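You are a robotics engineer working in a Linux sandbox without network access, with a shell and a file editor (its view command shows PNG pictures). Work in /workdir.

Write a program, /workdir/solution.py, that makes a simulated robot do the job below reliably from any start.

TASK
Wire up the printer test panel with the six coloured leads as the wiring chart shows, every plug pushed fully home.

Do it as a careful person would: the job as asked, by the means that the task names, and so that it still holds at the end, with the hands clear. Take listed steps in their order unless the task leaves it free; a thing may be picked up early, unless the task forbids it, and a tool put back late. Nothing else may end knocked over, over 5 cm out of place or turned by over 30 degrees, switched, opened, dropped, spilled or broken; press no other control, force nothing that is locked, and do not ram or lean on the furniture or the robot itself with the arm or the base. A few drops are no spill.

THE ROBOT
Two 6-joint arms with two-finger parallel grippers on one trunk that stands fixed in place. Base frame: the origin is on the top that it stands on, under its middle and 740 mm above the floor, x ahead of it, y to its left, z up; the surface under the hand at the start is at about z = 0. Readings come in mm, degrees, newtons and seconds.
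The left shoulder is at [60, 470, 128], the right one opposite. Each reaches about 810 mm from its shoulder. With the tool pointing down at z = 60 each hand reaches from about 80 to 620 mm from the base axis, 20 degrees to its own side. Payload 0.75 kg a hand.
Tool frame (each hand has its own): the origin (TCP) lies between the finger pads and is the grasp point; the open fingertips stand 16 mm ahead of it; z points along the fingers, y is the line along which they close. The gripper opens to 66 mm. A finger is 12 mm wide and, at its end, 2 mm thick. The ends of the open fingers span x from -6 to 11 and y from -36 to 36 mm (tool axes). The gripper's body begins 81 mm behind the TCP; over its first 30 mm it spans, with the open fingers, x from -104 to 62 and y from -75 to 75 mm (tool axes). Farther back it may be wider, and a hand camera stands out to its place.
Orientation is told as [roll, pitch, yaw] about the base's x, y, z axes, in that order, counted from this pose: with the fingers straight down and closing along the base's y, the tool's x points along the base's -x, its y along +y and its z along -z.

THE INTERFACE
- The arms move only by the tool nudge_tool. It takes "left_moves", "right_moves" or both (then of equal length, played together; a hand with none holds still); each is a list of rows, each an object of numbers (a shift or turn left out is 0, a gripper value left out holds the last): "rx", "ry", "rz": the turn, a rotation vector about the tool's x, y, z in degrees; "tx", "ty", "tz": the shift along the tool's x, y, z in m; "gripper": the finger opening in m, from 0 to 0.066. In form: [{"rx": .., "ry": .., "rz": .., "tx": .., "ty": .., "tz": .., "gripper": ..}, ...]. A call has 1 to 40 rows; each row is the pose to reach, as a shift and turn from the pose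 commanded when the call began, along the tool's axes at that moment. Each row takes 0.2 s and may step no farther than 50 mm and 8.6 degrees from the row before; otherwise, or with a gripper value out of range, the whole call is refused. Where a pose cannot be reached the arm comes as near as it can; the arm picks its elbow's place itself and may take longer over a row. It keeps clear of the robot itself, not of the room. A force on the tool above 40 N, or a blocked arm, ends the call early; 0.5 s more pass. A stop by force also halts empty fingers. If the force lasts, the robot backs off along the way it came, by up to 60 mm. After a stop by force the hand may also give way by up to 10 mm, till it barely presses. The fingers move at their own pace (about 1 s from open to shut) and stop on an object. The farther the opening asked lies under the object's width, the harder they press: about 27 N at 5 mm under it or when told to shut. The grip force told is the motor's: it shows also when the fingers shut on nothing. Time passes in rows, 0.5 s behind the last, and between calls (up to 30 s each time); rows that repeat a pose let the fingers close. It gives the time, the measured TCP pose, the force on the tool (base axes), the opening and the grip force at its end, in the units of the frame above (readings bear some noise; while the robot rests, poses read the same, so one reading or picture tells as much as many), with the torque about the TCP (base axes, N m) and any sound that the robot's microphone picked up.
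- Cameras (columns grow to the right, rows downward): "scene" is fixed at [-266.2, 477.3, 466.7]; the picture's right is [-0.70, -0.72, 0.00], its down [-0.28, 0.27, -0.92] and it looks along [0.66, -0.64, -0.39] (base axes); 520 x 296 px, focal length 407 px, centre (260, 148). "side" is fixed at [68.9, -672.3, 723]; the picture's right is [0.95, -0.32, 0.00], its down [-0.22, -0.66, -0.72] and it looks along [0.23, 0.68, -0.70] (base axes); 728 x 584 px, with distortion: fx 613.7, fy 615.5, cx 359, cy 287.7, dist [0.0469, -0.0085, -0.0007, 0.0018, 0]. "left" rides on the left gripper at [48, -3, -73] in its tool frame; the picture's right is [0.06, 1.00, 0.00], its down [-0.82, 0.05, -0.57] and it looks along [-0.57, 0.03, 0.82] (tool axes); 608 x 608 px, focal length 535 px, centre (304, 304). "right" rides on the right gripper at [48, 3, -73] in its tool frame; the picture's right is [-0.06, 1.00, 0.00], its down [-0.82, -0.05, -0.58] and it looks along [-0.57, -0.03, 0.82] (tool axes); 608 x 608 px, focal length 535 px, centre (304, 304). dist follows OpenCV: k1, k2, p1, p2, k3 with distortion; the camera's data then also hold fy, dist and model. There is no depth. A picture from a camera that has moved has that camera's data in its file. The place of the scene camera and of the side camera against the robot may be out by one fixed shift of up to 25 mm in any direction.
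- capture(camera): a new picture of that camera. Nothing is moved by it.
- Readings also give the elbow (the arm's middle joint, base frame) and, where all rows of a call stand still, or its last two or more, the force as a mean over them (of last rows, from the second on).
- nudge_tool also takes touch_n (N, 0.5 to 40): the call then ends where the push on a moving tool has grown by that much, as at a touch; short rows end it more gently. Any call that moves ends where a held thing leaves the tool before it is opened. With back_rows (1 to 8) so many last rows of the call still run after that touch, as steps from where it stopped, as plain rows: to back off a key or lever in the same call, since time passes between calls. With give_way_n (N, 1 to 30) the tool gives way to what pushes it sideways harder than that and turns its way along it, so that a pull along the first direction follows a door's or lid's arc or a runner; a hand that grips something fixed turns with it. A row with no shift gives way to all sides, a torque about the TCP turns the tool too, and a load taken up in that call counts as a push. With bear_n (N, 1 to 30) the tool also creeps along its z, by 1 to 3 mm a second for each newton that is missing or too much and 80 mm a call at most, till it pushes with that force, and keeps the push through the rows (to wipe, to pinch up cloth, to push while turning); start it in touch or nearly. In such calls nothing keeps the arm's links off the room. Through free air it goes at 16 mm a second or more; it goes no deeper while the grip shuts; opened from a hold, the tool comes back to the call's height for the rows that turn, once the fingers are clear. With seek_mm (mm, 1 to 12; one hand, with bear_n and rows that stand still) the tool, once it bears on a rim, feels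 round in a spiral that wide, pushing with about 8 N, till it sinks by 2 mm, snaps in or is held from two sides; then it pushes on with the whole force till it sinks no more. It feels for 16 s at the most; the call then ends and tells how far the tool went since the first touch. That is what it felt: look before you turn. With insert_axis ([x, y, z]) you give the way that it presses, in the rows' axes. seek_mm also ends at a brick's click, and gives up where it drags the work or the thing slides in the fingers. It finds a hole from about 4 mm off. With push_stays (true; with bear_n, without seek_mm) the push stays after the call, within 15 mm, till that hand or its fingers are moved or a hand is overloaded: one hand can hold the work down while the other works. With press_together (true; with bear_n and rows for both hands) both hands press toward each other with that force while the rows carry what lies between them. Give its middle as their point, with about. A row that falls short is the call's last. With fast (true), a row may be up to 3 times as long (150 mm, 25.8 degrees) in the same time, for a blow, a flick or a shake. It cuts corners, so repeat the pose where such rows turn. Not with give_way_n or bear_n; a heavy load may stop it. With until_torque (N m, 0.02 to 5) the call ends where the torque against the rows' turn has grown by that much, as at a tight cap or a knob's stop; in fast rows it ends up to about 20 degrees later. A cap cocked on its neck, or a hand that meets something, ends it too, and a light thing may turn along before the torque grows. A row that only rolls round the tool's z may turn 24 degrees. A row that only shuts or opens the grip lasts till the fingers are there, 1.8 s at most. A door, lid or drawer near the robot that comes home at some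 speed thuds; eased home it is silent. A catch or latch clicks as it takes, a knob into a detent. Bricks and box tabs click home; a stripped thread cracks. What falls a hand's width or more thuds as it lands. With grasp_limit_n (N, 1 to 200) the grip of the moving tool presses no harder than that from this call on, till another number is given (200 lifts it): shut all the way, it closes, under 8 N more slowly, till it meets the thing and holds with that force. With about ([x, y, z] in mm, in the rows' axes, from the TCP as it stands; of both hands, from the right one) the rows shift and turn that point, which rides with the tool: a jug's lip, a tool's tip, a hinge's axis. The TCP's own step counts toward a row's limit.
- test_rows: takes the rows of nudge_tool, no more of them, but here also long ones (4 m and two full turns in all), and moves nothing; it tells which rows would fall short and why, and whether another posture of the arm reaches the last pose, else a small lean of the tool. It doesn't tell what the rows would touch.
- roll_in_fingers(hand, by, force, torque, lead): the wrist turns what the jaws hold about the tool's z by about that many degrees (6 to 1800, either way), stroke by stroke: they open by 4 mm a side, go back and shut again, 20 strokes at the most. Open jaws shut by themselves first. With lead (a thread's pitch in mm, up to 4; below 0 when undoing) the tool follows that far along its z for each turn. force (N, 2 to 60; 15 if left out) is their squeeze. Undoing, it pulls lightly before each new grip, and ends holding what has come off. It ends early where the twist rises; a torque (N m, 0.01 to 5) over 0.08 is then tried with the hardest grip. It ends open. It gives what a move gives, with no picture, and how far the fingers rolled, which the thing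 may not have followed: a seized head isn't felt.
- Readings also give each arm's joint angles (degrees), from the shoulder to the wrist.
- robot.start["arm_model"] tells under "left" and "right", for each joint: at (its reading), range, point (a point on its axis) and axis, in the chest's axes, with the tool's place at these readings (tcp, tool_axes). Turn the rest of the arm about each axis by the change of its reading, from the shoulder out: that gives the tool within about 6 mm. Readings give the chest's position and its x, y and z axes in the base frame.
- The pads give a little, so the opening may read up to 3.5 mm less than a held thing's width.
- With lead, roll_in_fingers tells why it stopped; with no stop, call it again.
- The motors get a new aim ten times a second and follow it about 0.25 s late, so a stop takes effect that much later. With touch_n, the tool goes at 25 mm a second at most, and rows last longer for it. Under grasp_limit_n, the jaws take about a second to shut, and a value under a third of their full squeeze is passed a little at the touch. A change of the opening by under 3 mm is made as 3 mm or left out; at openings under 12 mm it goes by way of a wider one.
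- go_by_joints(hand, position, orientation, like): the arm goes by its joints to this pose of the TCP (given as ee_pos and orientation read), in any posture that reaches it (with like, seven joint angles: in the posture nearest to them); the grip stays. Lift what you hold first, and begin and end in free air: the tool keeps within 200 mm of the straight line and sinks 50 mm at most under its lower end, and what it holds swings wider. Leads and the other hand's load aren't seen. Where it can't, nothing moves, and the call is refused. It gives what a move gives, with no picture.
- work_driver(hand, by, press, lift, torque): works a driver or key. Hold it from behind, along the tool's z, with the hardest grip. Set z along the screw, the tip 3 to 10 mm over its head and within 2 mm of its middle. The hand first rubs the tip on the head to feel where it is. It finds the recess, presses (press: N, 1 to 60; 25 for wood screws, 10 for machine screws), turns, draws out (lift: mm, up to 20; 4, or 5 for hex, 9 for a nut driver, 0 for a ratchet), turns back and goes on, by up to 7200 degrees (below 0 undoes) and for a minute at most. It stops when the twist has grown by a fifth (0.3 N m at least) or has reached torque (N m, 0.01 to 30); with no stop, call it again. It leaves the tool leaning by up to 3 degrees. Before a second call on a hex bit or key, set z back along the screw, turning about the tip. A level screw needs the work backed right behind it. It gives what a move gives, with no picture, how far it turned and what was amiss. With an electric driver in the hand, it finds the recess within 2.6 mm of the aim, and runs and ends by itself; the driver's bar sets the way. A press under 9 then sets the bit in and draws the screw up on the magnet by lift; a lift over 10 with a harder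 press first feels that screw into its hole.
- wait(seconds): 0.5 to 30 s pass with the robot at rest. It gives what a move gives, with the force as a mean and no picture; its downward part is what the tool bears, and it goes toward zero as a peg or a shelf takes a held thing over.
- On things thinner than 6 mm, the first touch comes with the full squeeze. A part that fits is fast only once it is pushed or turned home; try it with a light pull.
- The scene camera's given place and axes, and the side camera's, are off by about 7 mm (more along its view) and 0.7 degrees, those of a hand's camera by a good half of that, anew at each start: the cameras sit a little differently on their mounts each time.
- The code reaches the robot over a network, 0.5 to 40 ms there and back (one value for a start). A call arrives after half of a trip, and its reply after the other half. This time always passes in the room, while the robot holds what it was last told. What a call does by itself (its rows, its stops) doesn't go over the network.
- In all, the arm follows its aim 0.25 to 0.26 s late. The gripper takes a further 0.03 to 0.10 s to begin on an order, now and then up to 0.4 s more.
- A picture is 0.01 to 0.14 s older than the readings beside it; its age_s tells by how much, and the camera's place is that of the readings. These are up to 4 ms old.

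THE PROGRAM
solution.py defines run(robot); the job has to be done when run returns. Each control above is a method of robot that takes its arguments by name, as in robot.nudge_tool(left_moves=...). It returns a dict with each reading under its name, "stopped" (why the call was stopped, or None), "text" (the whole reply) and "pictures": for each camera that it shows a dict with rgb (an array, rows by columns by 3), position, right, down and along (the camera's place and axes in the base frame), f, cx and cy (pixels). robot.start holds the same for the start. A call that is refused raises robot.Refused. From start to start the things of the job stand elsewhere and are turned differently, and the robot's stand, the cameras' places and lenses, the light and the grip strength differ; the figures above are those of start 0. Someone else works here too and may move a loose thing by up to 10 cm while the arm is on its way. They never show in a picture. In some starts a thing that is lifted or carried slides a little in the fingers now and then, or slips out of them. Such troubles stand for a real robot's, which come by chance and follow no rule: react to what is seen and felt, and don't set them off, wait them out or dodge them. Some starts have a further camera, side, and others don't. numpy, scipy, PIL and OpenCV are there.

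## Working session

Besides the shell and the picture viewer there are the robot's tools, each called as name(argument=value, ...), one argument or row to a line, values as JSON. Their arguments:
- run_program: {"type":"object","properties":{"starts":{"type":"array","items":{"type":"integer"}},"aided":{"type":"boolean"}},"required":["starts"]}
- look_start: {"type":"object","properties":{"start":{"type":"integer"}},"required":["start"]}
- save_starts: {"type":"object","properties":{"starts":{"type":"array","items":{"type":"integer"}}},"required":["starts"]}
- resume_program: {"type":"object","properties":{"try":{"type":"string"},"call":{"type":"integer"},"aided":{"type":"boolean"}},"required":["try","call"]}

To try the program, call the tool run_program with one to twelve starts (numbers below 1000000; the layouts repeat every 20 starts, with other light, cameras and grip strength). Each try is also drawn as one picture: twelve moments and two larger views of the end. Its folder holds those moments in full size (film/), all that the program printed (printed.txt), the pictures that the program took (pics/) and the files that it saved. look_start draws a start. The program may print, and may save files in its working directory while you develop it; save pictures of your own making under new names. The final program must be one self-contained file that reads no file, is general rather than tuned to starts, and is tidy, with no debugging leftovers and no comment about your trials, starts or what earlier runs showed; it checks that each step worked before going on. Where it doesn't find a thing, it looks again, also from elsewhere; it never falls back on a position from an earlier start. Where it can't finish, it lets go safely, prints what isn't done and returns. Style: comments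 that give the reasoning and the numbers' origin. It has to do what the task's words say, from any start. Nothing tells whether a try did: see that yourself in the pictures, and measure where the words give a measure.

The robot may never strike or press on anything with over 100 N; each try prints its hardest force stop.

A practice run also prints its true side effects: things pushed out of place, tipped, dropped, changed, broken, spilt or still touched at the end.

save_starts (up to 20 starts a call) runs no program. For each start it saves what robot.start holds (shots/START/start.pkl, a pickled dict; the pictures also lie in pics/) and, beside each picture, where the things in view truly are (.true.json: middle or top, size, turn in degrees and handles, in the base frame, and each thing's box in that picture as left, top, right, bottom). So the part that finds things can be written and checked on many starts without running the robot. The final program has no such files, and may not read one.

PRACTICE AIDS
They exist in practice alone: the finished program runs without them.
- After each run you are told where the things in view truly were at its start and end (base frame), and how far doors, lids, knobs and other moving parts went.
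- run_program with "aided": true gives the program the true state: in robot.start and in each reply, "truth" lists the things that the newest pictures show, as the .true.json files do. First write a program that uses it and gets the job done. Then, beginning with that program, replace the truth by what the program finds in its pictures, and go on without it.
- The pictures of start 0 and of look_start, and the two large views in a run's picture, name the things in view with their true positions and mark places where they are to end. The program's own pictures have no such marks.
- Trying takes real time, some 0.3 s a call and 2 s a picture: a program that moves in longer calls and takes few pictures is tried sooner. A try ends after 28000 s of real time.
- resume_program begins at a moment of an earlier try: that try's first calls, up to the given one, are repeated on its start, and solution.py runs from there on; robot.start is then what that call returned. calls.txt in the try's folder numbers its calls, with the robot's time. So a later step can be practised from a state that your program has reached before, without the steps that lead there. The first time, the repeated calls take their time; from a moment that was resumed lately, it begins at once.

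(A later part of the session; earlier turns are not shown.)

```bash
cd /workdir; cat src/a_shapes.py src/b_vision.py
```

```text
"""Wires the printer test panel as its chart shows, with two arms and their hand cameras.

The arms' readings are degrees off and a slot forgives only about 2 mm, so the work is steered by
sight: the known outlines of fingers, sockets and plugs are fitted to the hand cameras' pictures.
Each view of the panel also refines a model of the arms' errors, which carries a hand from one
view to the next. Lengths are in mm, forces in N, and poses are 4 x 4 matrices.
"""
import itertools
from collections import namedtuple

import cv2
import numpy as np
from numpy.linalg import inv, norm
from scipy.spatial.transform import Rotation


class Setback(Exception):
    """A step did not work; the job recovers and tries again."""


# ---------------------------------------------------------------------------------- geometry

def pose(x=0.0, y=0.0, z=0.0, roll=0.0, pitch=0.0, yaw=0.0):
    matrix = np.eye(4)
    matrix[:3, :3] = Rotation.from_euler("xyz", [roll, pitch, yaw], degrees=True).as_matrix()
    matrix[:3, 3] = x, y, z
    return matrix


def angles(matrix):
    """Roll, pitch and yaw in degrees."""
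    return Rotation.from_matrix(matrix[:3, :3]).as_euler("xyz", degrees=True)


def twist(vector):
    """The pose of a shift and a rotation vector."""
    matrix = np.eye(4)
    matrix[:3, :3] = Rotation.from_rotvec(vector[3:]).as_matrix()
    matrix[:3, 3] = vector[:3]
    return matrix


def untwist(matrix):
    return np.r_[matrix[:3, 3], Rotation.from_matrix(matrix[:3, :3]).as_rotvec()]


def apply(matrix, points):
    return np.asarray(points, float) @ matrix[:3, :3].T + matrix[:3, 3]


def distance(a, b):
    return norm(a[:3, 3] - b[:3, 3])


def between(a, b, share):
    return a @ twist(share * untwist(inv(a) @ b))


def subdivide(start, stops, mm, degrees):
    """Poses along the straight lines through the stops, no farther apart than given."""
    poses = []
    for stop in stops:
        step = untwist(inv(start) @ stop)
        count = int(max(norm(step[:3]) / mm, np.degrees(norm(step[3:])) / degrees)) + 1
        poses += [between(start, stop, (k + 1) / count) for k in range(count)]
        start = stop
    return poses


def spread(mm, degrees, pivot=(0, 0, 0)):
    """Covariance of a pose that is this unsure in place and in turn about the pivot."""
    lever = np.eye(6)
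    lever[:3, 3:] = np.cross(np.eye(3), pivot)
    sigma = np.r_[np.broadcast_to(mm, 3), np.radians(np.broadcast_to(degrees, 3))]
    return lever @ np.diag(sigma ** 2) @ lever.T


def grid(xs, ys, zs):
    return np.array(list(itertools.product(xs, ys, zs)), float)


def blocked(eye, points, low, high):
    """Which sight lines from the eye to the points pass through the box from low to high."""
    rays = points - eye + 1e-9
    a, b = (np.array(low) - eye) / rays, (np.array(high) - eye) / rays
    enter, leave = np.minimum(a, b).max(1), np.maximum(a, b).min(1)
    return (enter < leave) & (enter < 1) & (leave > 0)


# ------------------------------------------------------------------------------------- shapes
# Sizes of the panel, plugs and fingers are measured in the hand cameras' pictures.
# Panel frame: origin on the mat under the middle of the control box's face, x into the sockets,
# y to the left. All twelve sockets lie in the plane x = 0, labelled in the order of the chart's
# rows: the box's at a pitch of 34, the devices' at a pitch of 80 on both sides of it.

Socket = namedtuple("Socket", "name row y on_device half_slot")
LABELS = ("X", "Y", "Z", "E", "FAN", "STOP")
HALF_SLOTS = (6.1, 6.1, 6.1, 6.1, 4.1, 4.1)
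BOX = [Socket(f"control box {LABELS[row]}", row, (2.5 - row) * 34, False, HALF_SLOTS[row])
       for row in range(6)]
DEVICES = [Socket(f"device {LABELS[row]}", row, y, True, HALF_SLOTS[row])
           for row, y in enumerate((335, 255, 175, -175, -255, -335))]
SOCKETS = BOX + DEVICES
SLOT_Z = 19.5
MAT_THICKNESS = 12.0

# Plug frame: origin in the middle of the 20 x 16 x 10 body, x along the nose. The plug is home
# when its body meets the socket's face, that is, with the whole nose inside.
NOSE = 7.3
TIP = 10 + NOSE
_ROUND = grid((0, 1), (0, 1), (0, 1))[1:]
BODY = np.concatenate([corner * ([9.2, 7.25, 4.25] + 0.75 * _ROUND / norm(_ROUND, axis=1)[:, None])
                       for corner in grid((-1, 1), (-1, 1), (-1, 1))])

# A lead's colour, the weights of red, green and blue that set it off from the mat, the fingers
# and the cream sockets, and the half width of its plugs' noses.
Lead = namedtuple("Lead", "colour channel half_nose")
CHANNELS = {"red": (1, -0.5, -0.5), "green": (-0.5, 1, -0.5), "blue": (-0.7, -0.1, 0.8),
            "yellow": (0.5, 0.5, -1), "orange": (0.9, 0, -0.9), "white": (0, 0.3, 0.7)}
HUES = {"red": (0, 13), "orange": (24, 12), "yellow": (48, 12), "green": (135, 35),
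        "blue": (218, 22)}
CREAM = np.array([1, 0, -0.35])
MAT_RGB = np.array([80.0, 92.0, 102.0])

DOWN = pose(pitch=180)  # the tool with its fingers straight down, closing along y


def mouth(socket):
    return pose(0, socket.y, SLOT_Z)


def plugged(socket, depth=NOSE):
    """A plug in line with the socket, its tip this deep inside."""
    return mouth(socket) @ pose(depth - TIP)


def nose_corners(lead):
    """The nose is 5.7 high and ends in a 1.2 chamfer."""
    half = lead.half_nose
    return np.r_[grid((10, TIP - 1.2), (-half, half), (-2.85, 2.85)),
                 grid((TIP,), (1.2 - half, half - 1.2), (-1.65, 1.65))]


def finger_corners(opening, side):
    """A finger's silhouette as its camera sees it, in the tool frame: far edge, tip, near edge."""
    return np.array([[-16.6, 4.0, -23.8], [-2.1, 0, 16.2], [9.2, 0, 16.0], [8.0, 2.0, 15.5],
                     [12.95, 13.15, -9.5]]) * [1, side, 1] + [0, side * (opening / 2 - 0.07), 0]


# ------------------------------------------------------------------------------------- vision

Fit = namedtuple("Fit", "pose cov count share")


class Picture:
    """A hand camera's picture; free marks the pixels that no finger or held plug covers."""

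    def __init__(self, data):
        self.rgb = cv2.GaussianBlur(np.asarray(data["rgb"], np.float32), (0, 0), 0.7)
        self.f = data["f"]
        self.centre = np.array([data["cx"], data["cy"]]) - 0.5
        self.free = np.ones(self.rgb.shape[:2], np.uint8)

    def project(self, frame, points):
        points = apply(frame, points)
        return self.centre + self.f * points[..., :2] / np.maximum(points[..., 2:], 1.0)

    def inside(self, pixels, margin=3):
        return ((pixels > margin) & (pixels < np.array(self.free.shape[::-1]) - margin)).all(-1)

    def sample(self, image, pixels):
        if not pixels.size:
            return np.zeros(pixels.shape[:-1] + image.shape[2:], image.dtype)
        rows = pixels.reshape(-1, pixels.shape[-2], 2).astype(np.float32)
        values = cv2.remap(image, rows, None, cv2.INTER_LINEAR, borderMode=cv2.BORDER_REPLICATE)
        return values.reshape(pixels.shape[:-1] + image.shape[2:])

    def shows(self, frame, points):
        pixels = self.project(frame, points)
        return self.inside(pixels) & (self.sample(self.free, pixels) > 0)

    def hide(self, polygon):
        corners = [np.round(polygon).astype(np.int32)]
        cv2.fillPoly(self.free, corners, 0)
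        cv2.polylines(self.free, corners, True, 0, 8)

    def hide_body(self, frame, corners):
        self.hide(cv2.convexHull(np.float32(self.project(frame, corners)))[:, 0])

    def from_above(self, image, frame, corner, size, step, **how):
        """The image on a level plane of the frame: rows along x, columns along y."""
        camera = np.array([[self.f, 0, self.centre[0]], [0, self.f, self.centre[1]], [0, 0, 1]])
        warp = camera @ np.c_[frame[:3, 1] * step, frame[:3, 0] * step, apply(frame, corner)]
        return cv2.warpPerspective(image, warp, (int(size[1] / step), int(size[0] / step)),
                                   flags=cv2.INTER_NEAREST | cv2.WARP_INVERSE_MAP, **how)

    def silhouette(self, frame, corners, step=3.0):
        """Points every few pixels round a convex body, and their outward normals in the picture."""
        pixels, depth = self.project(frame, corners), np.maximum(apply(frame, corners)[:, 2], 1.0)
        first = cv2.convexHull(pixels.astype(np.float32), returnPoints=False)[:, 0]
        second = np.roll(first, -1)
        along = pixels[second] - pixels[first]
        length = norm(along, axis=1)
        counts = np.where(length > 5, np.minimum((length - 3) // step + 1, 120), 0).astype(int)
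        edge = np.repeat(np.arange(len(first)), counts)
        index = np.arange(len(edge)) - np.repeat(np.cumsum(counts) - counts, counts)
        a, b, length = first[edge], second[edge], length[edge]
        share = (2 + (index + 0.5) / counts[edge] * (length - 4)) / length
        share = share * depth[a] / (share * depth[a] + (1 - share) * depth[b])  # perspective
        return (corners[a] + (corners[b] - corners[a]) * share[:, None],
                along[edge][:, ::-1] * [1, -1] / length[:, None])

    def edges(self, pixels, normals, channels, reach):
        """How far along each normal its channel falls most steeply, and how steeply."""
        offsets = np.arange(-reach - 1.5, reach + 1.6, 0.5)
        lines = pixels[:, None] + offsets[:, None] * normals[:, None]
        across = (normals[:, ::-1] * [1, -1])[:, None]
        colours = sum(self.sample(self.rgb, lines + k * across) for k in (-1, 0, 1)) / 3
        profile = np.einsum("ntc,nc->nt", colours, channels)
        fall = (profile[:, :-4] - profile[:, 4:]) / 2
        before, fall, after, offsets = fall[:, :-2], fall[:, 1:-1], fall[:, 2:], offsets[3:-3]
        peak = (fall >= before) & (fall > after)
        best = np.where(peak, fall * np.exp(-0.5 * (offsets / reach) ** 2), -1e3).argmax(1)
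        a, b, c, peak = (values[np.arange(len(best)), best] for values in (before, fall, after, peak))
        vertex = 0.25 * (a - c) / np.minimum(a - 2 * b + c, -1e-6)
        return offsets[best] + np.where(peak, vertex, 0), np.where(peak, b, 0)


def fit_outline(picture, outline, prior, cov, reach):
    """A thing's pose in the camera's frame, from its edges within reach pixels of the prior's.

    outline(pose) gives points, normals and channels. The search narrows pass by pass, and far or
    faint edges lose their weight, so a cord across the thing does no harm. share is the part of
    the outline that ends within 1.2 pixels of a clear edge.
    """
    frame, information = prior, inv(cov)
    for reach in np.geomspace(max(reach, 3), 2.5, 4):
        points, normals, channels = outline(frame)
        keep = picture.inside(picture.project(frame, points))
        if keep.sum() < 10:
            return Fit(prior, cov, 0, 0.0)
        points, normals, channels = points[keep], normals[keep], channels[keep]
        pixels = picture.project(frame, points)
        offsets, steepness = picture.edges(pixels, normals, channels, reach)
        found = pixels + offsets[:, None] * normals
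        clear = np.clip(steepness / 2 - 1, 0, 1)  # the grain makes slopes of up to 2 a pixel
        for narrowing in (1.2, 0.8, 0.5, 0.4):
            seen = apply(frame, points)
            miss = ((found - picture.project(frame, points)) * normals).sum(1)
            slope = np.c_[normals, -(normals * seen[:, :2]).sum(1) / seen[:, 2]]
            slope = picture.f / seen[:, 2:] * slope @ frame[:3, :3]
            slope = np.c_[slope, np.cross(points, slope)]
            weight = clear * np.clip(1 - (miss / max(1.2, reach * narrowing)) ** 2, 0, 1) ** 2
            weight /= max(1, reach / 3) ** 2
            normal = slope.T @ (slope * weight[:, None]) + information
            pull = slope.T @ (weight * miss) - information @ untwist(inv(prior) @ frame)
            frame = frame @ twist(np.linalg.solve(normal, pull))
    good = (np.abs(miss) < 1.2) & (clear > 0.5)
    return Fit(frame, inv(normal), int(good.sum()), float(good.mean()))


def join(parts):
    """One outline out of (points, normals, channel, which to keep)."""
    parts = [(points[keep], normals[keep], np.tile(channel, (int(keep.sum()), 1)))
             for points, normals, channel, keep in parts]
    empty = np.zeros((0, 3)), np.zeros((0, 2)), np.zeros((0, 3))
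    return [np.concatenate(column) for column in zip(empty, *parts)]


def fit_fingers(picture, tool, opening):
    """The tool's pose in the camera's frame. The camera may sit 7 mm off in any direction, which
    is 40 pixels, so all such shifts are scored first by how much darker the fingers' side is."""
    def outline(frame):
        parts = []
        for side in (1, -1):
            corners = finger_corners(opening, side)
            for i, count in ((0, 30), (1, 12), (3, 30)):
                along = np.diff(picture.project(frame, corners[i:i + 2]), axis=0)[0]
                points = np.linspace(corners[i], corners[i + 1], count + 4)[2:-2]
                normals = np.tile(side * along[::-1] * [1, -1] / norm(along), (count, 1))
                parts.append((points, normals, -np.ones(3) / 3, np.ones(count, bool)))
        return join(parts)

    points, normals, _ = outline(tool)
    shifts = grid(*[np.arange(-10, 10.1, 0.8)] * 3)
    pixels = picture.project(tool, points + shifts[:, None])
    light = np.log(picture.rgb.mean(2) + 10)
    contrast = (picture.sample(light, pixels + 4 * normals)
                - picture.sample(light, pixels - 4 * normals))
    score = np.clip(contrast, -0.3, 0.3).mean(1)
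    return fit_outline(picture, outline, tool @ pose(*shifts[score.argmax()]), spread(3, 0.3), 8)


def socket_edges(picture, frame, socket, empty):
    """A socket's edges as (points, normals, channel): its dark slot, its cream frame or block."""
    y, half = socket.y, socket.half_slot
    if empty:
        slot = grid((0,), (y - half, y + half), (SLOT_Z - 3, SLOT_Z + 3))
        yield (*picture.silhouette(frame, slot), -CREAM)
    if socket.on_device:
        # Behind a block shines the motor, so its top counts where it meets the shaded front.
        points, normals = picture.silhouette(frame, grid((0, 13), (y - 13, y + 13), (0, 31.7)))
        yield points[points[:, 0] < 9], normals[points[:, 0] < 9], CREAM
        points, normals = picture.silhouette(frame, grid((0,), (y - 12, y + 12), (0, 31.7)))
        yield points[points[:, 2] > 31.6], normals[points[:, 2] > 31.6], -CREAM
    else:
        rim = grid((0,), (y - 10, y + 10), (SLOT_Z - 8, SLOT_Z + 8))
        yield (*picture.silhouette(frame, rim), CREAM)


def fit_panel(picture, prior, cov, filled, slack):
    """The panel's pose from the sockets in view, which may be up to slack mm off."""
    def outline(frame):
        parts, eye = [], inv(frame)[:3, 3]
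        for socket in SOCKETS:
            centre = mouth(socket)[:3, 3]
            if apply(frame, centre)[2] < 40 or not picture.inside(picture.project(frame, centre), -40):
                continue
            for points, normals, channel in socket_edges(picture, frame, socket, socket not in filled):
                keep = picture.shows(frame, points)
                for other in filled:
                    keep &= ~blocked(eye, points, (-21, other.y - 8.8, SLOT_Z - 5.8),
                                     (0, other.y + 8.8, SLOT_Z + 5.8))
                parts.append((points, normals, channel, keep))
        return join(parts)

    away = norm(inv(prior)[[0, 2], 3] - [0, SLOT_Z])
    return fit_outline(picture, outline, prior, cov, np.clip(slack * picture.f / away, 8, 24))


def socket_template(on_device, filled):
    """Points of a socket that are cream, none of them behind its plug, and dark points round it."""
    if on_device:
        cream = np.r_[grid((0,), (-10, 0, 10), (28,)), grid((2,), (-11, 11), (31.7,))]
        low = grid((0,), (-10.5, 10.5), (5, 20))
        dark = np.r_[grid((-4,), (-18, 18), (0,)), grid((0,), (-27, 27), (12, 24))]
    else:
        cream = grid((0,), (-8, -4, 0, 4, 8), (25.8,))
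        low = np.r_[grid((0,), (-8.6, 8.6), (20,)), grid((0,), (-8, 8), (13.5,))]
        dark = np.r_[grid((0,), (-14, 14), (13, 20, 26)), grid((0,), (-12, 12), (7,))]
    return (cream if filled else np.r_[cream, low]), dark


def search_panel(picture, guess, filled, degrees):
    """Fits of the panel within 130 x 170 mm and so many degrees of the guess, the best first."""
    corner, size = np.array([-190, -510, 0]), (380, 1020)
    light = np.log(np.maximum(picture.rgb @ CREAM, 0) + 12)
    light = np.where(picture.free > 0, light, np.nan).astype(np.float32)
    likeness = {}
    for kind in {(socket.on_device, socket in filled) for socket in SOCKETS}:
        cream, dark = (np.array([picture.from_above(light, guess, corner + point, size, 1.0,
                                                    borderValue=np.nan) for point in points])
                       for points in socket_template(*kind))
        known = (np.isnan(cream).sum(0) <= 1) & (np.isnan(dark).sum(0) <= 3)
        cream, dark = np.sort(np.nan_to_num(cream), 0), np.sort(np.nan_to_num(dark), 0)
        contrast = known * np.clip(cream[1:3].mean(0) - dark[-3:-1].mean(0), 0, 1)
        widened = cv2.dilate(cv2.GaussianBlur(contrast, (0, 0), 1.2), np.ones((9, 9)))
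        # A place in view that is no socket counts against a pose that puts one there.
        likeness[kind] = (cv2.GaussianBlur(widened, (0, 0), 2)
                          - 0.2 * cv2.erode(known.astype(np.float32), np.ones((9, 9))))
    x, y = np.mgrid[-130:131:2, -170:171:2]
    yaws = np.radians(np.arange(-degrees, degrees + 1))

    def votes(socket, yaw):
        rows = np.round(x - socket.y * np.sin(yaw) - corner[0]).astype(int)
        columns = np.round(y + socket.y * np.cos(yaw) - corner[1]).astype(int)
        return likeness[socket.on_device, socket in filled][np.clip(rows, 0, size[0] - 1), columns]

    score = np.array([sum(votes(socket, yaw) for socket in SOCKETS) for yaw in yaws])
    fits = []
    for _ in range(8):
        turn, i, j = np.unravel_index(score.argmax(), score.shape)
        start = guess @ pose(x[i, j], y[i, j], yaw=np.degrees(yaws[turn]))
        score[:, np.hypot((x - x[i, j]) / 3, y - y[i, j]) < 14] = -9
        cov = spread((15, 15, 8), (3.5, 3.5, 6), inv(start)[:3, 3])
        fits.append(fit_panel(picture, start, cov, filled, 6))
    return sorted(fits, key=merit, reverse=True)


def merit(fit):
    """Outline points that were found, less a fine for those that were not."""
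    return fit.count - 0.7 * (fit.count / fit.share - fit.count) if fit.count else -np.inf


def fit_plug(picture, lead, prior, cov, slack, nose=True, held=False):
    """A plug's pose from the outlines of its body and nose, but for where cord and nose join."""
    def outline(frame):
        eye = inv(frame)[:3, 3]
        points, normals = picture.silhouette(frame, BODY)
        keep = ~(blocked(eye, points, (-40, -2.8, -2.8), (-10, 2.8, 2.8))
                 | blocked(eye, points, (10, -6, -3.3), (18, 6, 3.3)))
        parts = [(points, normals, lead.channel, keep & (held | picture.shows(frame, points)))]
        if nose:
            points, normals = picture.silhouette(frame, nose_corners(lead))
            keep = ~blocked(eye, points, (-10.5, -8.5, -5.5), (10.5, 8.5, 5.5))
            parts.append((points, normals, CREAM, keep & (held | picture.shows(frame, points))))
        return join(parts)

    return fit_outline(picture, outline, prior, cov, slack * picture.f / max(prior[2, 3], 40))


def colour_masks(picture, white_balance):
    rgb = picture.rgb * np.float32(white_balance)
    hue, saturation, value = cv2.split(cv2.cvtColor(rgb / 255, cv2.COLOR_RGB2HSV))
    masks = {colour: (np.abs((hue - middle + 180) % 360 - 180) < width) & (value > 0.22)
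             & (saturation > (0.38 if colour == "green" else 0.5))
             for colour, (middle, width) in HUES.items()}
    masks["white"] = (saturation < 0.3) & (value > 0.56) & (rgb[..., 0] > 125)
    return {colour: np.float32(mask & (picture.free > 0)) for colour, mask in masks.items()}


class MatView:
    """A picture of the mat with the panel's pose in it, split into the leads' colours."""

    def __init__(self, picture, panel):
        self.picture, self.panel = picture, panel
        # Most of the mat is bare, so its median colour gives the light's strength and cast.
        points = grid(np.arange(-220, -10, 5), np.arange(-360, 360, 5), (0,))
        points = points[picture.shows(panel, points)]
        mat = picture.sample(picture.rgb, picture.project(panel, points))
        self.masks = colour_masks(picture, MAT_RGB / np.median(mat, 0) if len(mat) > 20 else 1)
        self.anything = np.maximum.reduce(list(self.masks.values()))

    def plugs(self, lead):
        """Poses of the lead's plugs that lie on the mat, in the panel's frame."""
        step, corner = 0.75, np.array([-330.0, -450.0, 6.0])
        own, anything = (self.picture.from_above(mask, self.panel, corner, (322, 900), step)
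                         for mask in (self.masks[lead.colour], self.anything))
        bridged = anything * cv2.morphologyEx(own, cv2.MORPH_CLOSE, np.ones((9, 9)))  # cords on top
        thickness = cv2.distanceTransform(np.uint8(bridged), cv2.DIST_L2, 5) * step
        thickness = cv2.GaussianBlur(thickness, (0, 0), 2)
        found = []
        for _ in range(6):
            i, j = np.unravel_index(thickness.argmax(), thickness.shape)
            if thickness[i, j] < 3.6:  # cords are 2 in radius, plugs 5 or more
                break
            cv2.circle(thickness, (int(j), int(i)), int(14 / step), 0, -1)
            fit = self.fit_at(lead, corner[0] + i * step, corner[1] + j * step)
            if fit.share > 0.55 and fit.count > 15:
                plug = inv(self.panel) @ fit.pose
                if all(distance(plug, other) > 12 for other in found):
                    found.append(plug)
        return found

    def fit_at(self, lead, x, y):
        """Tries all headings, flat and on edge: colour inside, nose ahead and cord behind."""
        picture, own, cream = self.picture, self.masks[lead.colour], self.masks["white"]
        shifts = grid(range(-4, 5, 2), range(-4, 5, 2), (0,))
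        moved = (picture.project(self.panel, shifts + (x, y, 5))
                 - picture.project(self.panel, (x, y, 5)))[:, None]
        best = -np.inf, None, None

        def cover(mask, pixels):
            return picture.sample(mask, pixels + moved).mean(1)

        for on_edge, yaw in itertools.product((0, 1), range(0, 360, 10)):
            frame = self.panel @ pose(x, y, 5 + 3 * on_edge, roll=90 * on_edge, yaw=yaw)
            points, normals = picture.silhouette(frame, grid((-10, 10), (-8, 8), (-5, 5)), 4)
            if len(points) < 8:
                continue
            rim, margin = picture.project(frame, points), 1.3 * picture.f / frame[2, 3] * normals
            score = cover(own, rim - margin) - cover(own, rim + margin) - 0.05 * on_edge
            score += 0.25 * cover(cream, picture.project(frame, grid((14.5, 16), (-2.5, 0, 2.5), (1,))))
            score += 0.2 * cover(own, picture.project(frame, grid((-16, -20, -24), (0,), (0,))))
            score -= 0.25 * cover(own, picture.project(frame, grid((22, 25), (0,), (0,))))
            if score.max() > best[0]:
                shift = self.panel[:3, :3] @ shifts[score.argmax()]
                best = score.max(), pose(*shift) @ frame, on_edge
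        _, frame, on_edge = best
        if frame is None:
            return Fit(None, None, 0, 0.0)
        cov = spread((3, 1, 3), (6, 12, 6)) if on_edge else spread((3, 3, 1), (6, 6, 12))
        return fit_plug(picture, lead, frame, cov, 2.5)

    def clutter(self, points, plug=None):
        """The share of the points (panel frame) that show a lead, the plug itself apart."""
        if plug is not None:
            eye = inv(self.panel @ plug)[:3, 3]
            points = points[~blocked(eye, apply(inv(plug), points), (-11.5, -9.5, -6), (19, 9.5, 6))]
        covered = self.picture.sample(self.anything, self.picture.project(self.panel, points))
        return float(np.mean(np.where(self.picture.shows(self.panel, points), covered, 0.5)))


def read_chart(picture):
    """The leads' colours in the order of the chart's rows, or None.

    Each row joins the box's socket and the device of one name by a bar in the lead's colour.
    Every column of pixels that crosses five coloured bars on paper casts a vote. The white bar
    does not stand out: it is the gap between the others, or else comes last.
    """
    bright = picture.rgb[picture.rgb.min(2) >= np.percentile(picture.rgb.min(2), 92)]
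    balance = 225 / np.median(bright, 0)
    masks = colour_masks(picture, balance)
    paper = (picture.rgb * balance).min(2) > 130
    on_paper = np.roll(paper, 9, 0) & np.roll(paper, -9, 0)
    votes = []
    for column in range(0, paper.shape[1], 3):
        # The hand cameras stand on their heads: the chart's top row is the picture's lowest.
        rows = {colour: np.flatnonzero(masks[colour][::-1, column] * on_paper[::-1, column])
                for colour in HUES}
        if any(len(found) < 2 or np.ptp(found) > 16 for found in rows.values()):
            continue
        order = sorted(rows, key=lambda colour: rows[colour].mean())
        gaps = np.diff([rows[colour].mean() for colour in order])
        order.insert(gaps.argmax() + 1 if gaps.max() > 1.5 * np.median(gaps) else 5, "white")
        votes.append(tuple(order))
    return max(set(votes), key=votes.count) if len(votes) >= 5 else None
```

```bash
cd /workdir; cat src/c_arms.py
```

```text
# --------------------------------------------------------------------------------------- arms

JOINTS = [0, 1, 3, 4, 5, 6]  # of the seven that are listed, the third never turns
# The hand cameras' stated places and turns (rotation vectors) in the tool frame.
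MOUNTS = {"left": (48.0, -2.9, -73.0, -0.4895, -0.4612, 1.4597),
          "right": (47.7, 3.0, -72.7, -0.4687, -0.4977, 1.5744)}
# From the waist to the last wrist joint: how far friction keeps each joint short of its command
# (degrees), and its stiffness (N m a degree), as the joint and force readings give them.
FRICTION = np.radians([0.33, 0.65, 0.65, 0.2, 0.17, 0.3])
STIFFNESS = np.degrees([1.25, 6.0, 5.5, 1.2, 2.2, 0.5])
# By the arm model, upper arm and forearm together and the distance from the wrist to the TCP.
ARM_LENGTH, HAND_LENGTH = 606.0, 200.0


class Chain:
    """An arm's kinematics in the base frame, from the robot's own arm model."""

    def __init__(self, model, chest):
        self.rest = np.radians(model["at"])[JOINTS]
        self.points = np.array(model["point"])[JOINTS] + chest
        self.axes = np.array(model["axis"])[JOINTS]
        self.axes /= norm(self.axes, axis=1)[:, None]
        self.low, self.high = np.radians(model["range"])[JOINTS].T
        turn = Rotation.from_matrix(np.transpose(model["tool_axes"])).as_rotvec()
        self.tool = twist(np.r_[np.add(model["tcp"], chest), turn])

    def forward(self, joints):
        """The tool's pose and Jacobian."""
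        turns = Rotation.from_rotvec(self.axes * (joints - self.rest)[:, None]).as_matrix()
        frame, axes, points = np.eye(4), [], []
        for axis, point, turn in zip(self.axes, self.points, turns):
            axes.append(frame[:3, :3] @ axis)
            points.append(apply(frame, point))
            frame[:3, 3] += frame[:3, :3] @ (point - turn @ point)
            frame[:3, :3] = frame[:3, :3] @ turn
        frame = frame @ self.tool
        return frame, np.c_[np.cross(axes, frame[:3, 3] - points), axes].T

    def inverse(self, target, joints):
        """Joint angles near the given ones that reach the target, and the miss in mm."""
        scale = np.array([1, 1, 1, 200, 200, 200])
        for _ in range(40):
            frame, jacobian = self.forward(joints)
            turn = Rotation.from_matrix(target[:3, :3] @ frame[:3, :3].T).as_rotvec()
            error = scale * np.r_[target[:3, 3] - frame[:3, 3], turn]
            if np.abs(error).max() < 0.01:
                break
            jacobian = jacobian * scale[:, None]
            step = np.linalg.solve(jacobian.T @ jacobian + 4 * np.eye(6), jacobian.T @ error)
            joints = np.clip(joints + step * min(1, 0.35 / np.abs(step).max()), self.low, self.high)
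        return joints, np.abs(error).max()


class Rig:
    """Both arms and the panel's pose in the base frame, with one covariance for a Kalman filter.

    Its 30 states are, for each arm, six joint offsets and the camera's mount, then the panel.
    """

    def __init__(self, robot):
        self.robot, self.reply = robot, robot.start
        # Only where to look first: on the table ahead, where the hands work at ease.
        self.panel = pose(400, -30, MAT_THICKNESS)
        self.arms = Arm(self, "left"), Arm(self, "right")
        self.doubt_everything()

    def doubt_everything(self):
        """Joints read a few degrees off, the fingers have placed the cameras, the mat is level."""
        arm = np.r_[np.radians([2, 1.5, 1.5, 3.5, 2.5, 3.5]), 0.4, 0.4, 0.5, np.radians([0.3] * 3)]
        self.cov = np.diag(np.r_[arm, arm, 80, 80, 0.7, np.radians([0.1, 0.1, 8])] ** 2)
        self.panel = pose(*self.panel[:2, 3], MAT_THICKNESS, yaw=angles(self.panel)[2])
        for arm in self.arms:
            arm.offsets = np.zeros(6)

    def doubt_panel(self, mm, degrees):
        self.cov[24:, 24:] += spread((mm, mm, 0), (0, 0, degrees))

    def other(self, arm):
        return self.arms[arm is self.arms[0]]


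class Arm:
    """One arm and its camera. Poses are in the panel's frame, unless they are called read or aim."""

    def __init__(self, rig, side):
        self.rig, self.side = rig, side
        self.sign = 1 if side == "left" else -1
        self.states = np.r_[np.arange(12) + (0 if side == "left" else 12), 24:30]
        self.chain = Chain(rig.reply["arm_model"][side], np.array(rig.reply["chest position"]))
        self.offsets = np.zeros(6)  # true joint angles less the read ones
        self.mount = twist(np.array(MOUNTS[side]))
        self.aim, self.aim_known = self.read_pose(), True  # rows count from the last command
        # For each joint, what a command must add: a constant, and friction the way it last went.
        self.drag = np.c_[np.zeros(6), FRICTION]
        self.drag_cov = np.tile(np.diag(np.radians([0.4, 0.15]) ** 2), (6, 1, 1))
        self.way = np.zeros(6)
        self.lead = self.held = None  # the lead in the fingers, its plug's pose in the tool frame

    def reading(self, name):
        return np.array(self.rig.reply[f"{self.side}_{name}"], float)

    def read_pose(self):
        return pose(*self.reading("ee_pos"), *self.reading("orientation")) @ DOWN

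    def joints(self):
        """The read pose has finer figures than the read joint angles."""
        return self.chain.inverse(self.read_pose(), np.radians(self.reading("joint angles"))[JOINTS])[0]

    def tool(self):
        return inv(self.rig.panel) @ self.chain.forward(self.joints() + self.offsets)[0]

    def spare_reach(self, tool):
        """How much farther the wrist could go from the shoulder."""
        wrist = apply(self.rig.panel @ tool, (0, 0, -HAND_LENGTH))
        return ARM_LENGTH - norm(wrist - self.chain.points[1])

    def send(self, aims, opening=None):
        """Commands the aims, in calls of 40 rows within a row's limits of 50 mm and 8.6 degrees."""
        aims = subdivide(self.aim, aims, 47, 8.3)
        for first in range(0, len(aims), 40):
            rows = []
            for aim in aims[first:first + 40]:
                step = untwist(inv(self.aim) @ aim)
                values = np.r_[step[:3] / 1000, np.degrees(step[3:])].tolist()
                rows.append(dict(zip(("tx", "ty", "tz", "rx", "ry", "rz"), values)))
                if opening is not None:
                    rows[-1]["gripper"] = opening / 1000
            self.rig.reply = self.rig.robot.nudge_tool(**{f"{self.side}_moves": rows})
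            self.aim = aim
            if self.rig.reply["stopped"]:
                self.aim, self.aim_known = self.read_pose(), False
                raise Setback(f"the {self.side} arm was stopped: {self.rig.reply['stopped']}")

    def grip(self, opening):
        self.send([self.aim], opening)

    def command(self, joints, way, force=(0, 0, 0)):
        """The aim that brings the joints to these readings and has the tool push with the force."""
        jacobian = self.chain.forward(joints)[1]
        # Beyond 380 mm from the shoulder the arm sags, and its weight adds to the friction.
        stretch = max(0, abs(jacobian[2, 1]) - 380) / 200
        sag = stretch * np.radians([0, -0.6 + 0.2 * way[1], 0.3, 0, 0, 0])
        give = jacobian[:3].T @ self.rig.panel[:3, :3] @ force / 1000 / STIFFNESS
        return self.chain.forward(joints + self.drag[:, 0] + self.drag[:, 1] * way + sag + give)[0]

    def move(self, *stops, step=30, opening=None, force=None):
        """Takes the tool through the stops at step mm a row, easing into the last one.

        Each joint's command leads by its friction. In free air (no force given), what is still
        missing at the end refines that lead.
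        """
        joints = start = turned = self.joints()
        poses = [self.tool()] + subdivide(self.tool(), stops, step, 6.5)
        poses[-1:] = [between(poses[-2], poses[-1], share) for share in (0.55, 0.85, 1)]
        aims = []
        for target in poses[1:]:
            joints = self.chain.inverse(self.rig.panel @ target, joints + self.offsets)[0] - self.offsets
            moving = np.abs(joints - turned) > np.radians(0.06)
            self.way = np.where(moving, np.sign(joints - turned), self.way)
            turned = np.where(moving, joints, turned)
            aims.append(self.command(joints, self.way, (0, 0, 0) if force is None else force))
        self.send(aims, opening)
        if force is None:
            # After a fast move the joints coast, which says little about their friction.
            noise = 0.07 if step < 8 else 0.25 if len(stops) == 1 else 0.6
            self.learn_drag(joints - self.joints(), self.joints() - start, np.radians(noise))

    def learn_drag(self, missing, travel, noise):
        for drag, cov, way, short, far in zip(self.drag, self.drag_cov, self.way, missing, travel):
            cov[0, 0] += min(np.radians(0.3), 0.03 * abs(far) + np.radians(0.06)) ** 2
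            # A joint that has stuck tells nothing, unless it should have moved.
            if abs(short) < np.radians(1.2) and max(far * way, short * way) > np.radians(0.1):
                slope = np.array([1, way])
                gain = cov @ slope / (slope @ cov @ slope + noise ** 2)
                drag += gain * short
                cov -= np.outer(gain, slope @ cov)

    def regain_aim(self):
        """After a stop the last command is not known; a move by joints to where it is sets it."""
        if not self.aim_known:
            self.aim = self.read_pose()
            self.rig.reply = self.rig.robot.go_by_joints(
                hand=self.side, position=self.aim[:3, 3].tolist(),
                orientation=angles(self.aim @ DOWN).tolist(), like=self.reading("joint angles").tolist())
            self.aim_known = True

    def relax(self):
        """Takes any push off the tool, so that the hand does not jump when it lets go."""
        self.way = np.zeros(6)
        self.send([self.command(self.joints(), self.way)])

    def capture(self):
        return Picture(self.rig.robot.capture(camera=self.side)["pictures"][self.side])

    def look(self):
        picture = self.capture()
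        for side in (1, -1):
            corners = finger_corners(self.reading("grip_width"), side)
            far, tip, near = np.split(picture.project(inv(self.mount), corners), (1, 4))
            far, near = tip[0] + 4 * (far - tip[0]), tip[2] + 8 * (near - tip[2])
            picture.hide(np.r_[far, tip, near, [[near[0, 0], 2000], [far[0, 0], 2000]]])
        return picture

    def expect_panel(self):
        """The panel in the camera's frame, its slopes by the filter's states, and the noise."""
        joints = self.joints() + self.offsets

        def seen(change):
            camera = self.chain.forward(joints + change[:6])[0] @ self.mount @ twist(change[6:12])
            return inv(camera) @ self.rig.panel @ twist(change[12:])

        panel, slopes = seen(np.zeros(18)), np.zeros((6, 30))
        slopes[:, self.states] = np.transpose([untwist(inv(panel) @ seen(change)) / 1e-4
                                               for change in 1e-4 * np.eye(18)])
        # Constant offsets explain the hand's pose only to about 1 mm and a third of a degree.
        return panel, slopes, spread(0.9, 0.35, apply(inv(panel), (0, 0, 120)))

    def surprise(self, fit):
        """By how many standard deviations a fit of the panel differs from what is expected."""
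        panel, slopes, noise = self.expect_panel()
        error = untwist(inv(panel) @ fit.pose)
        return np.sqrt(error @ inv(slopes @ self.rig.cov @ slopes.T + noise + fit.cov) @ error)

    def learn(self, fit):
        """An iterated Kalman update by a fit of the panel in this arm's picture."""
        rig, total = self.rig, np.zeros(30)
        for _ in range(3):
            panel, slopes, noise = self.expect_panel()
            gain = rig.cov @ slopes.T @ inv(slopes @ rig.cov @ slopes.T + noise + fit.cov)
            change = gain @ (untwist(inv(panel) @ fit.pose) + slopes @ total) - total
            total += change
            for arm in rig.arms:
                arm.offsets = arm.offsets + change[arm.states[:6]]
                arm.mount = arm.mount @ twist(change[arm.states[6:12]])
            rig.panel = rig.panel @ twist(change[24:])
        rig.cov = rig.cov - gain @ slopes @ rig.cov
```

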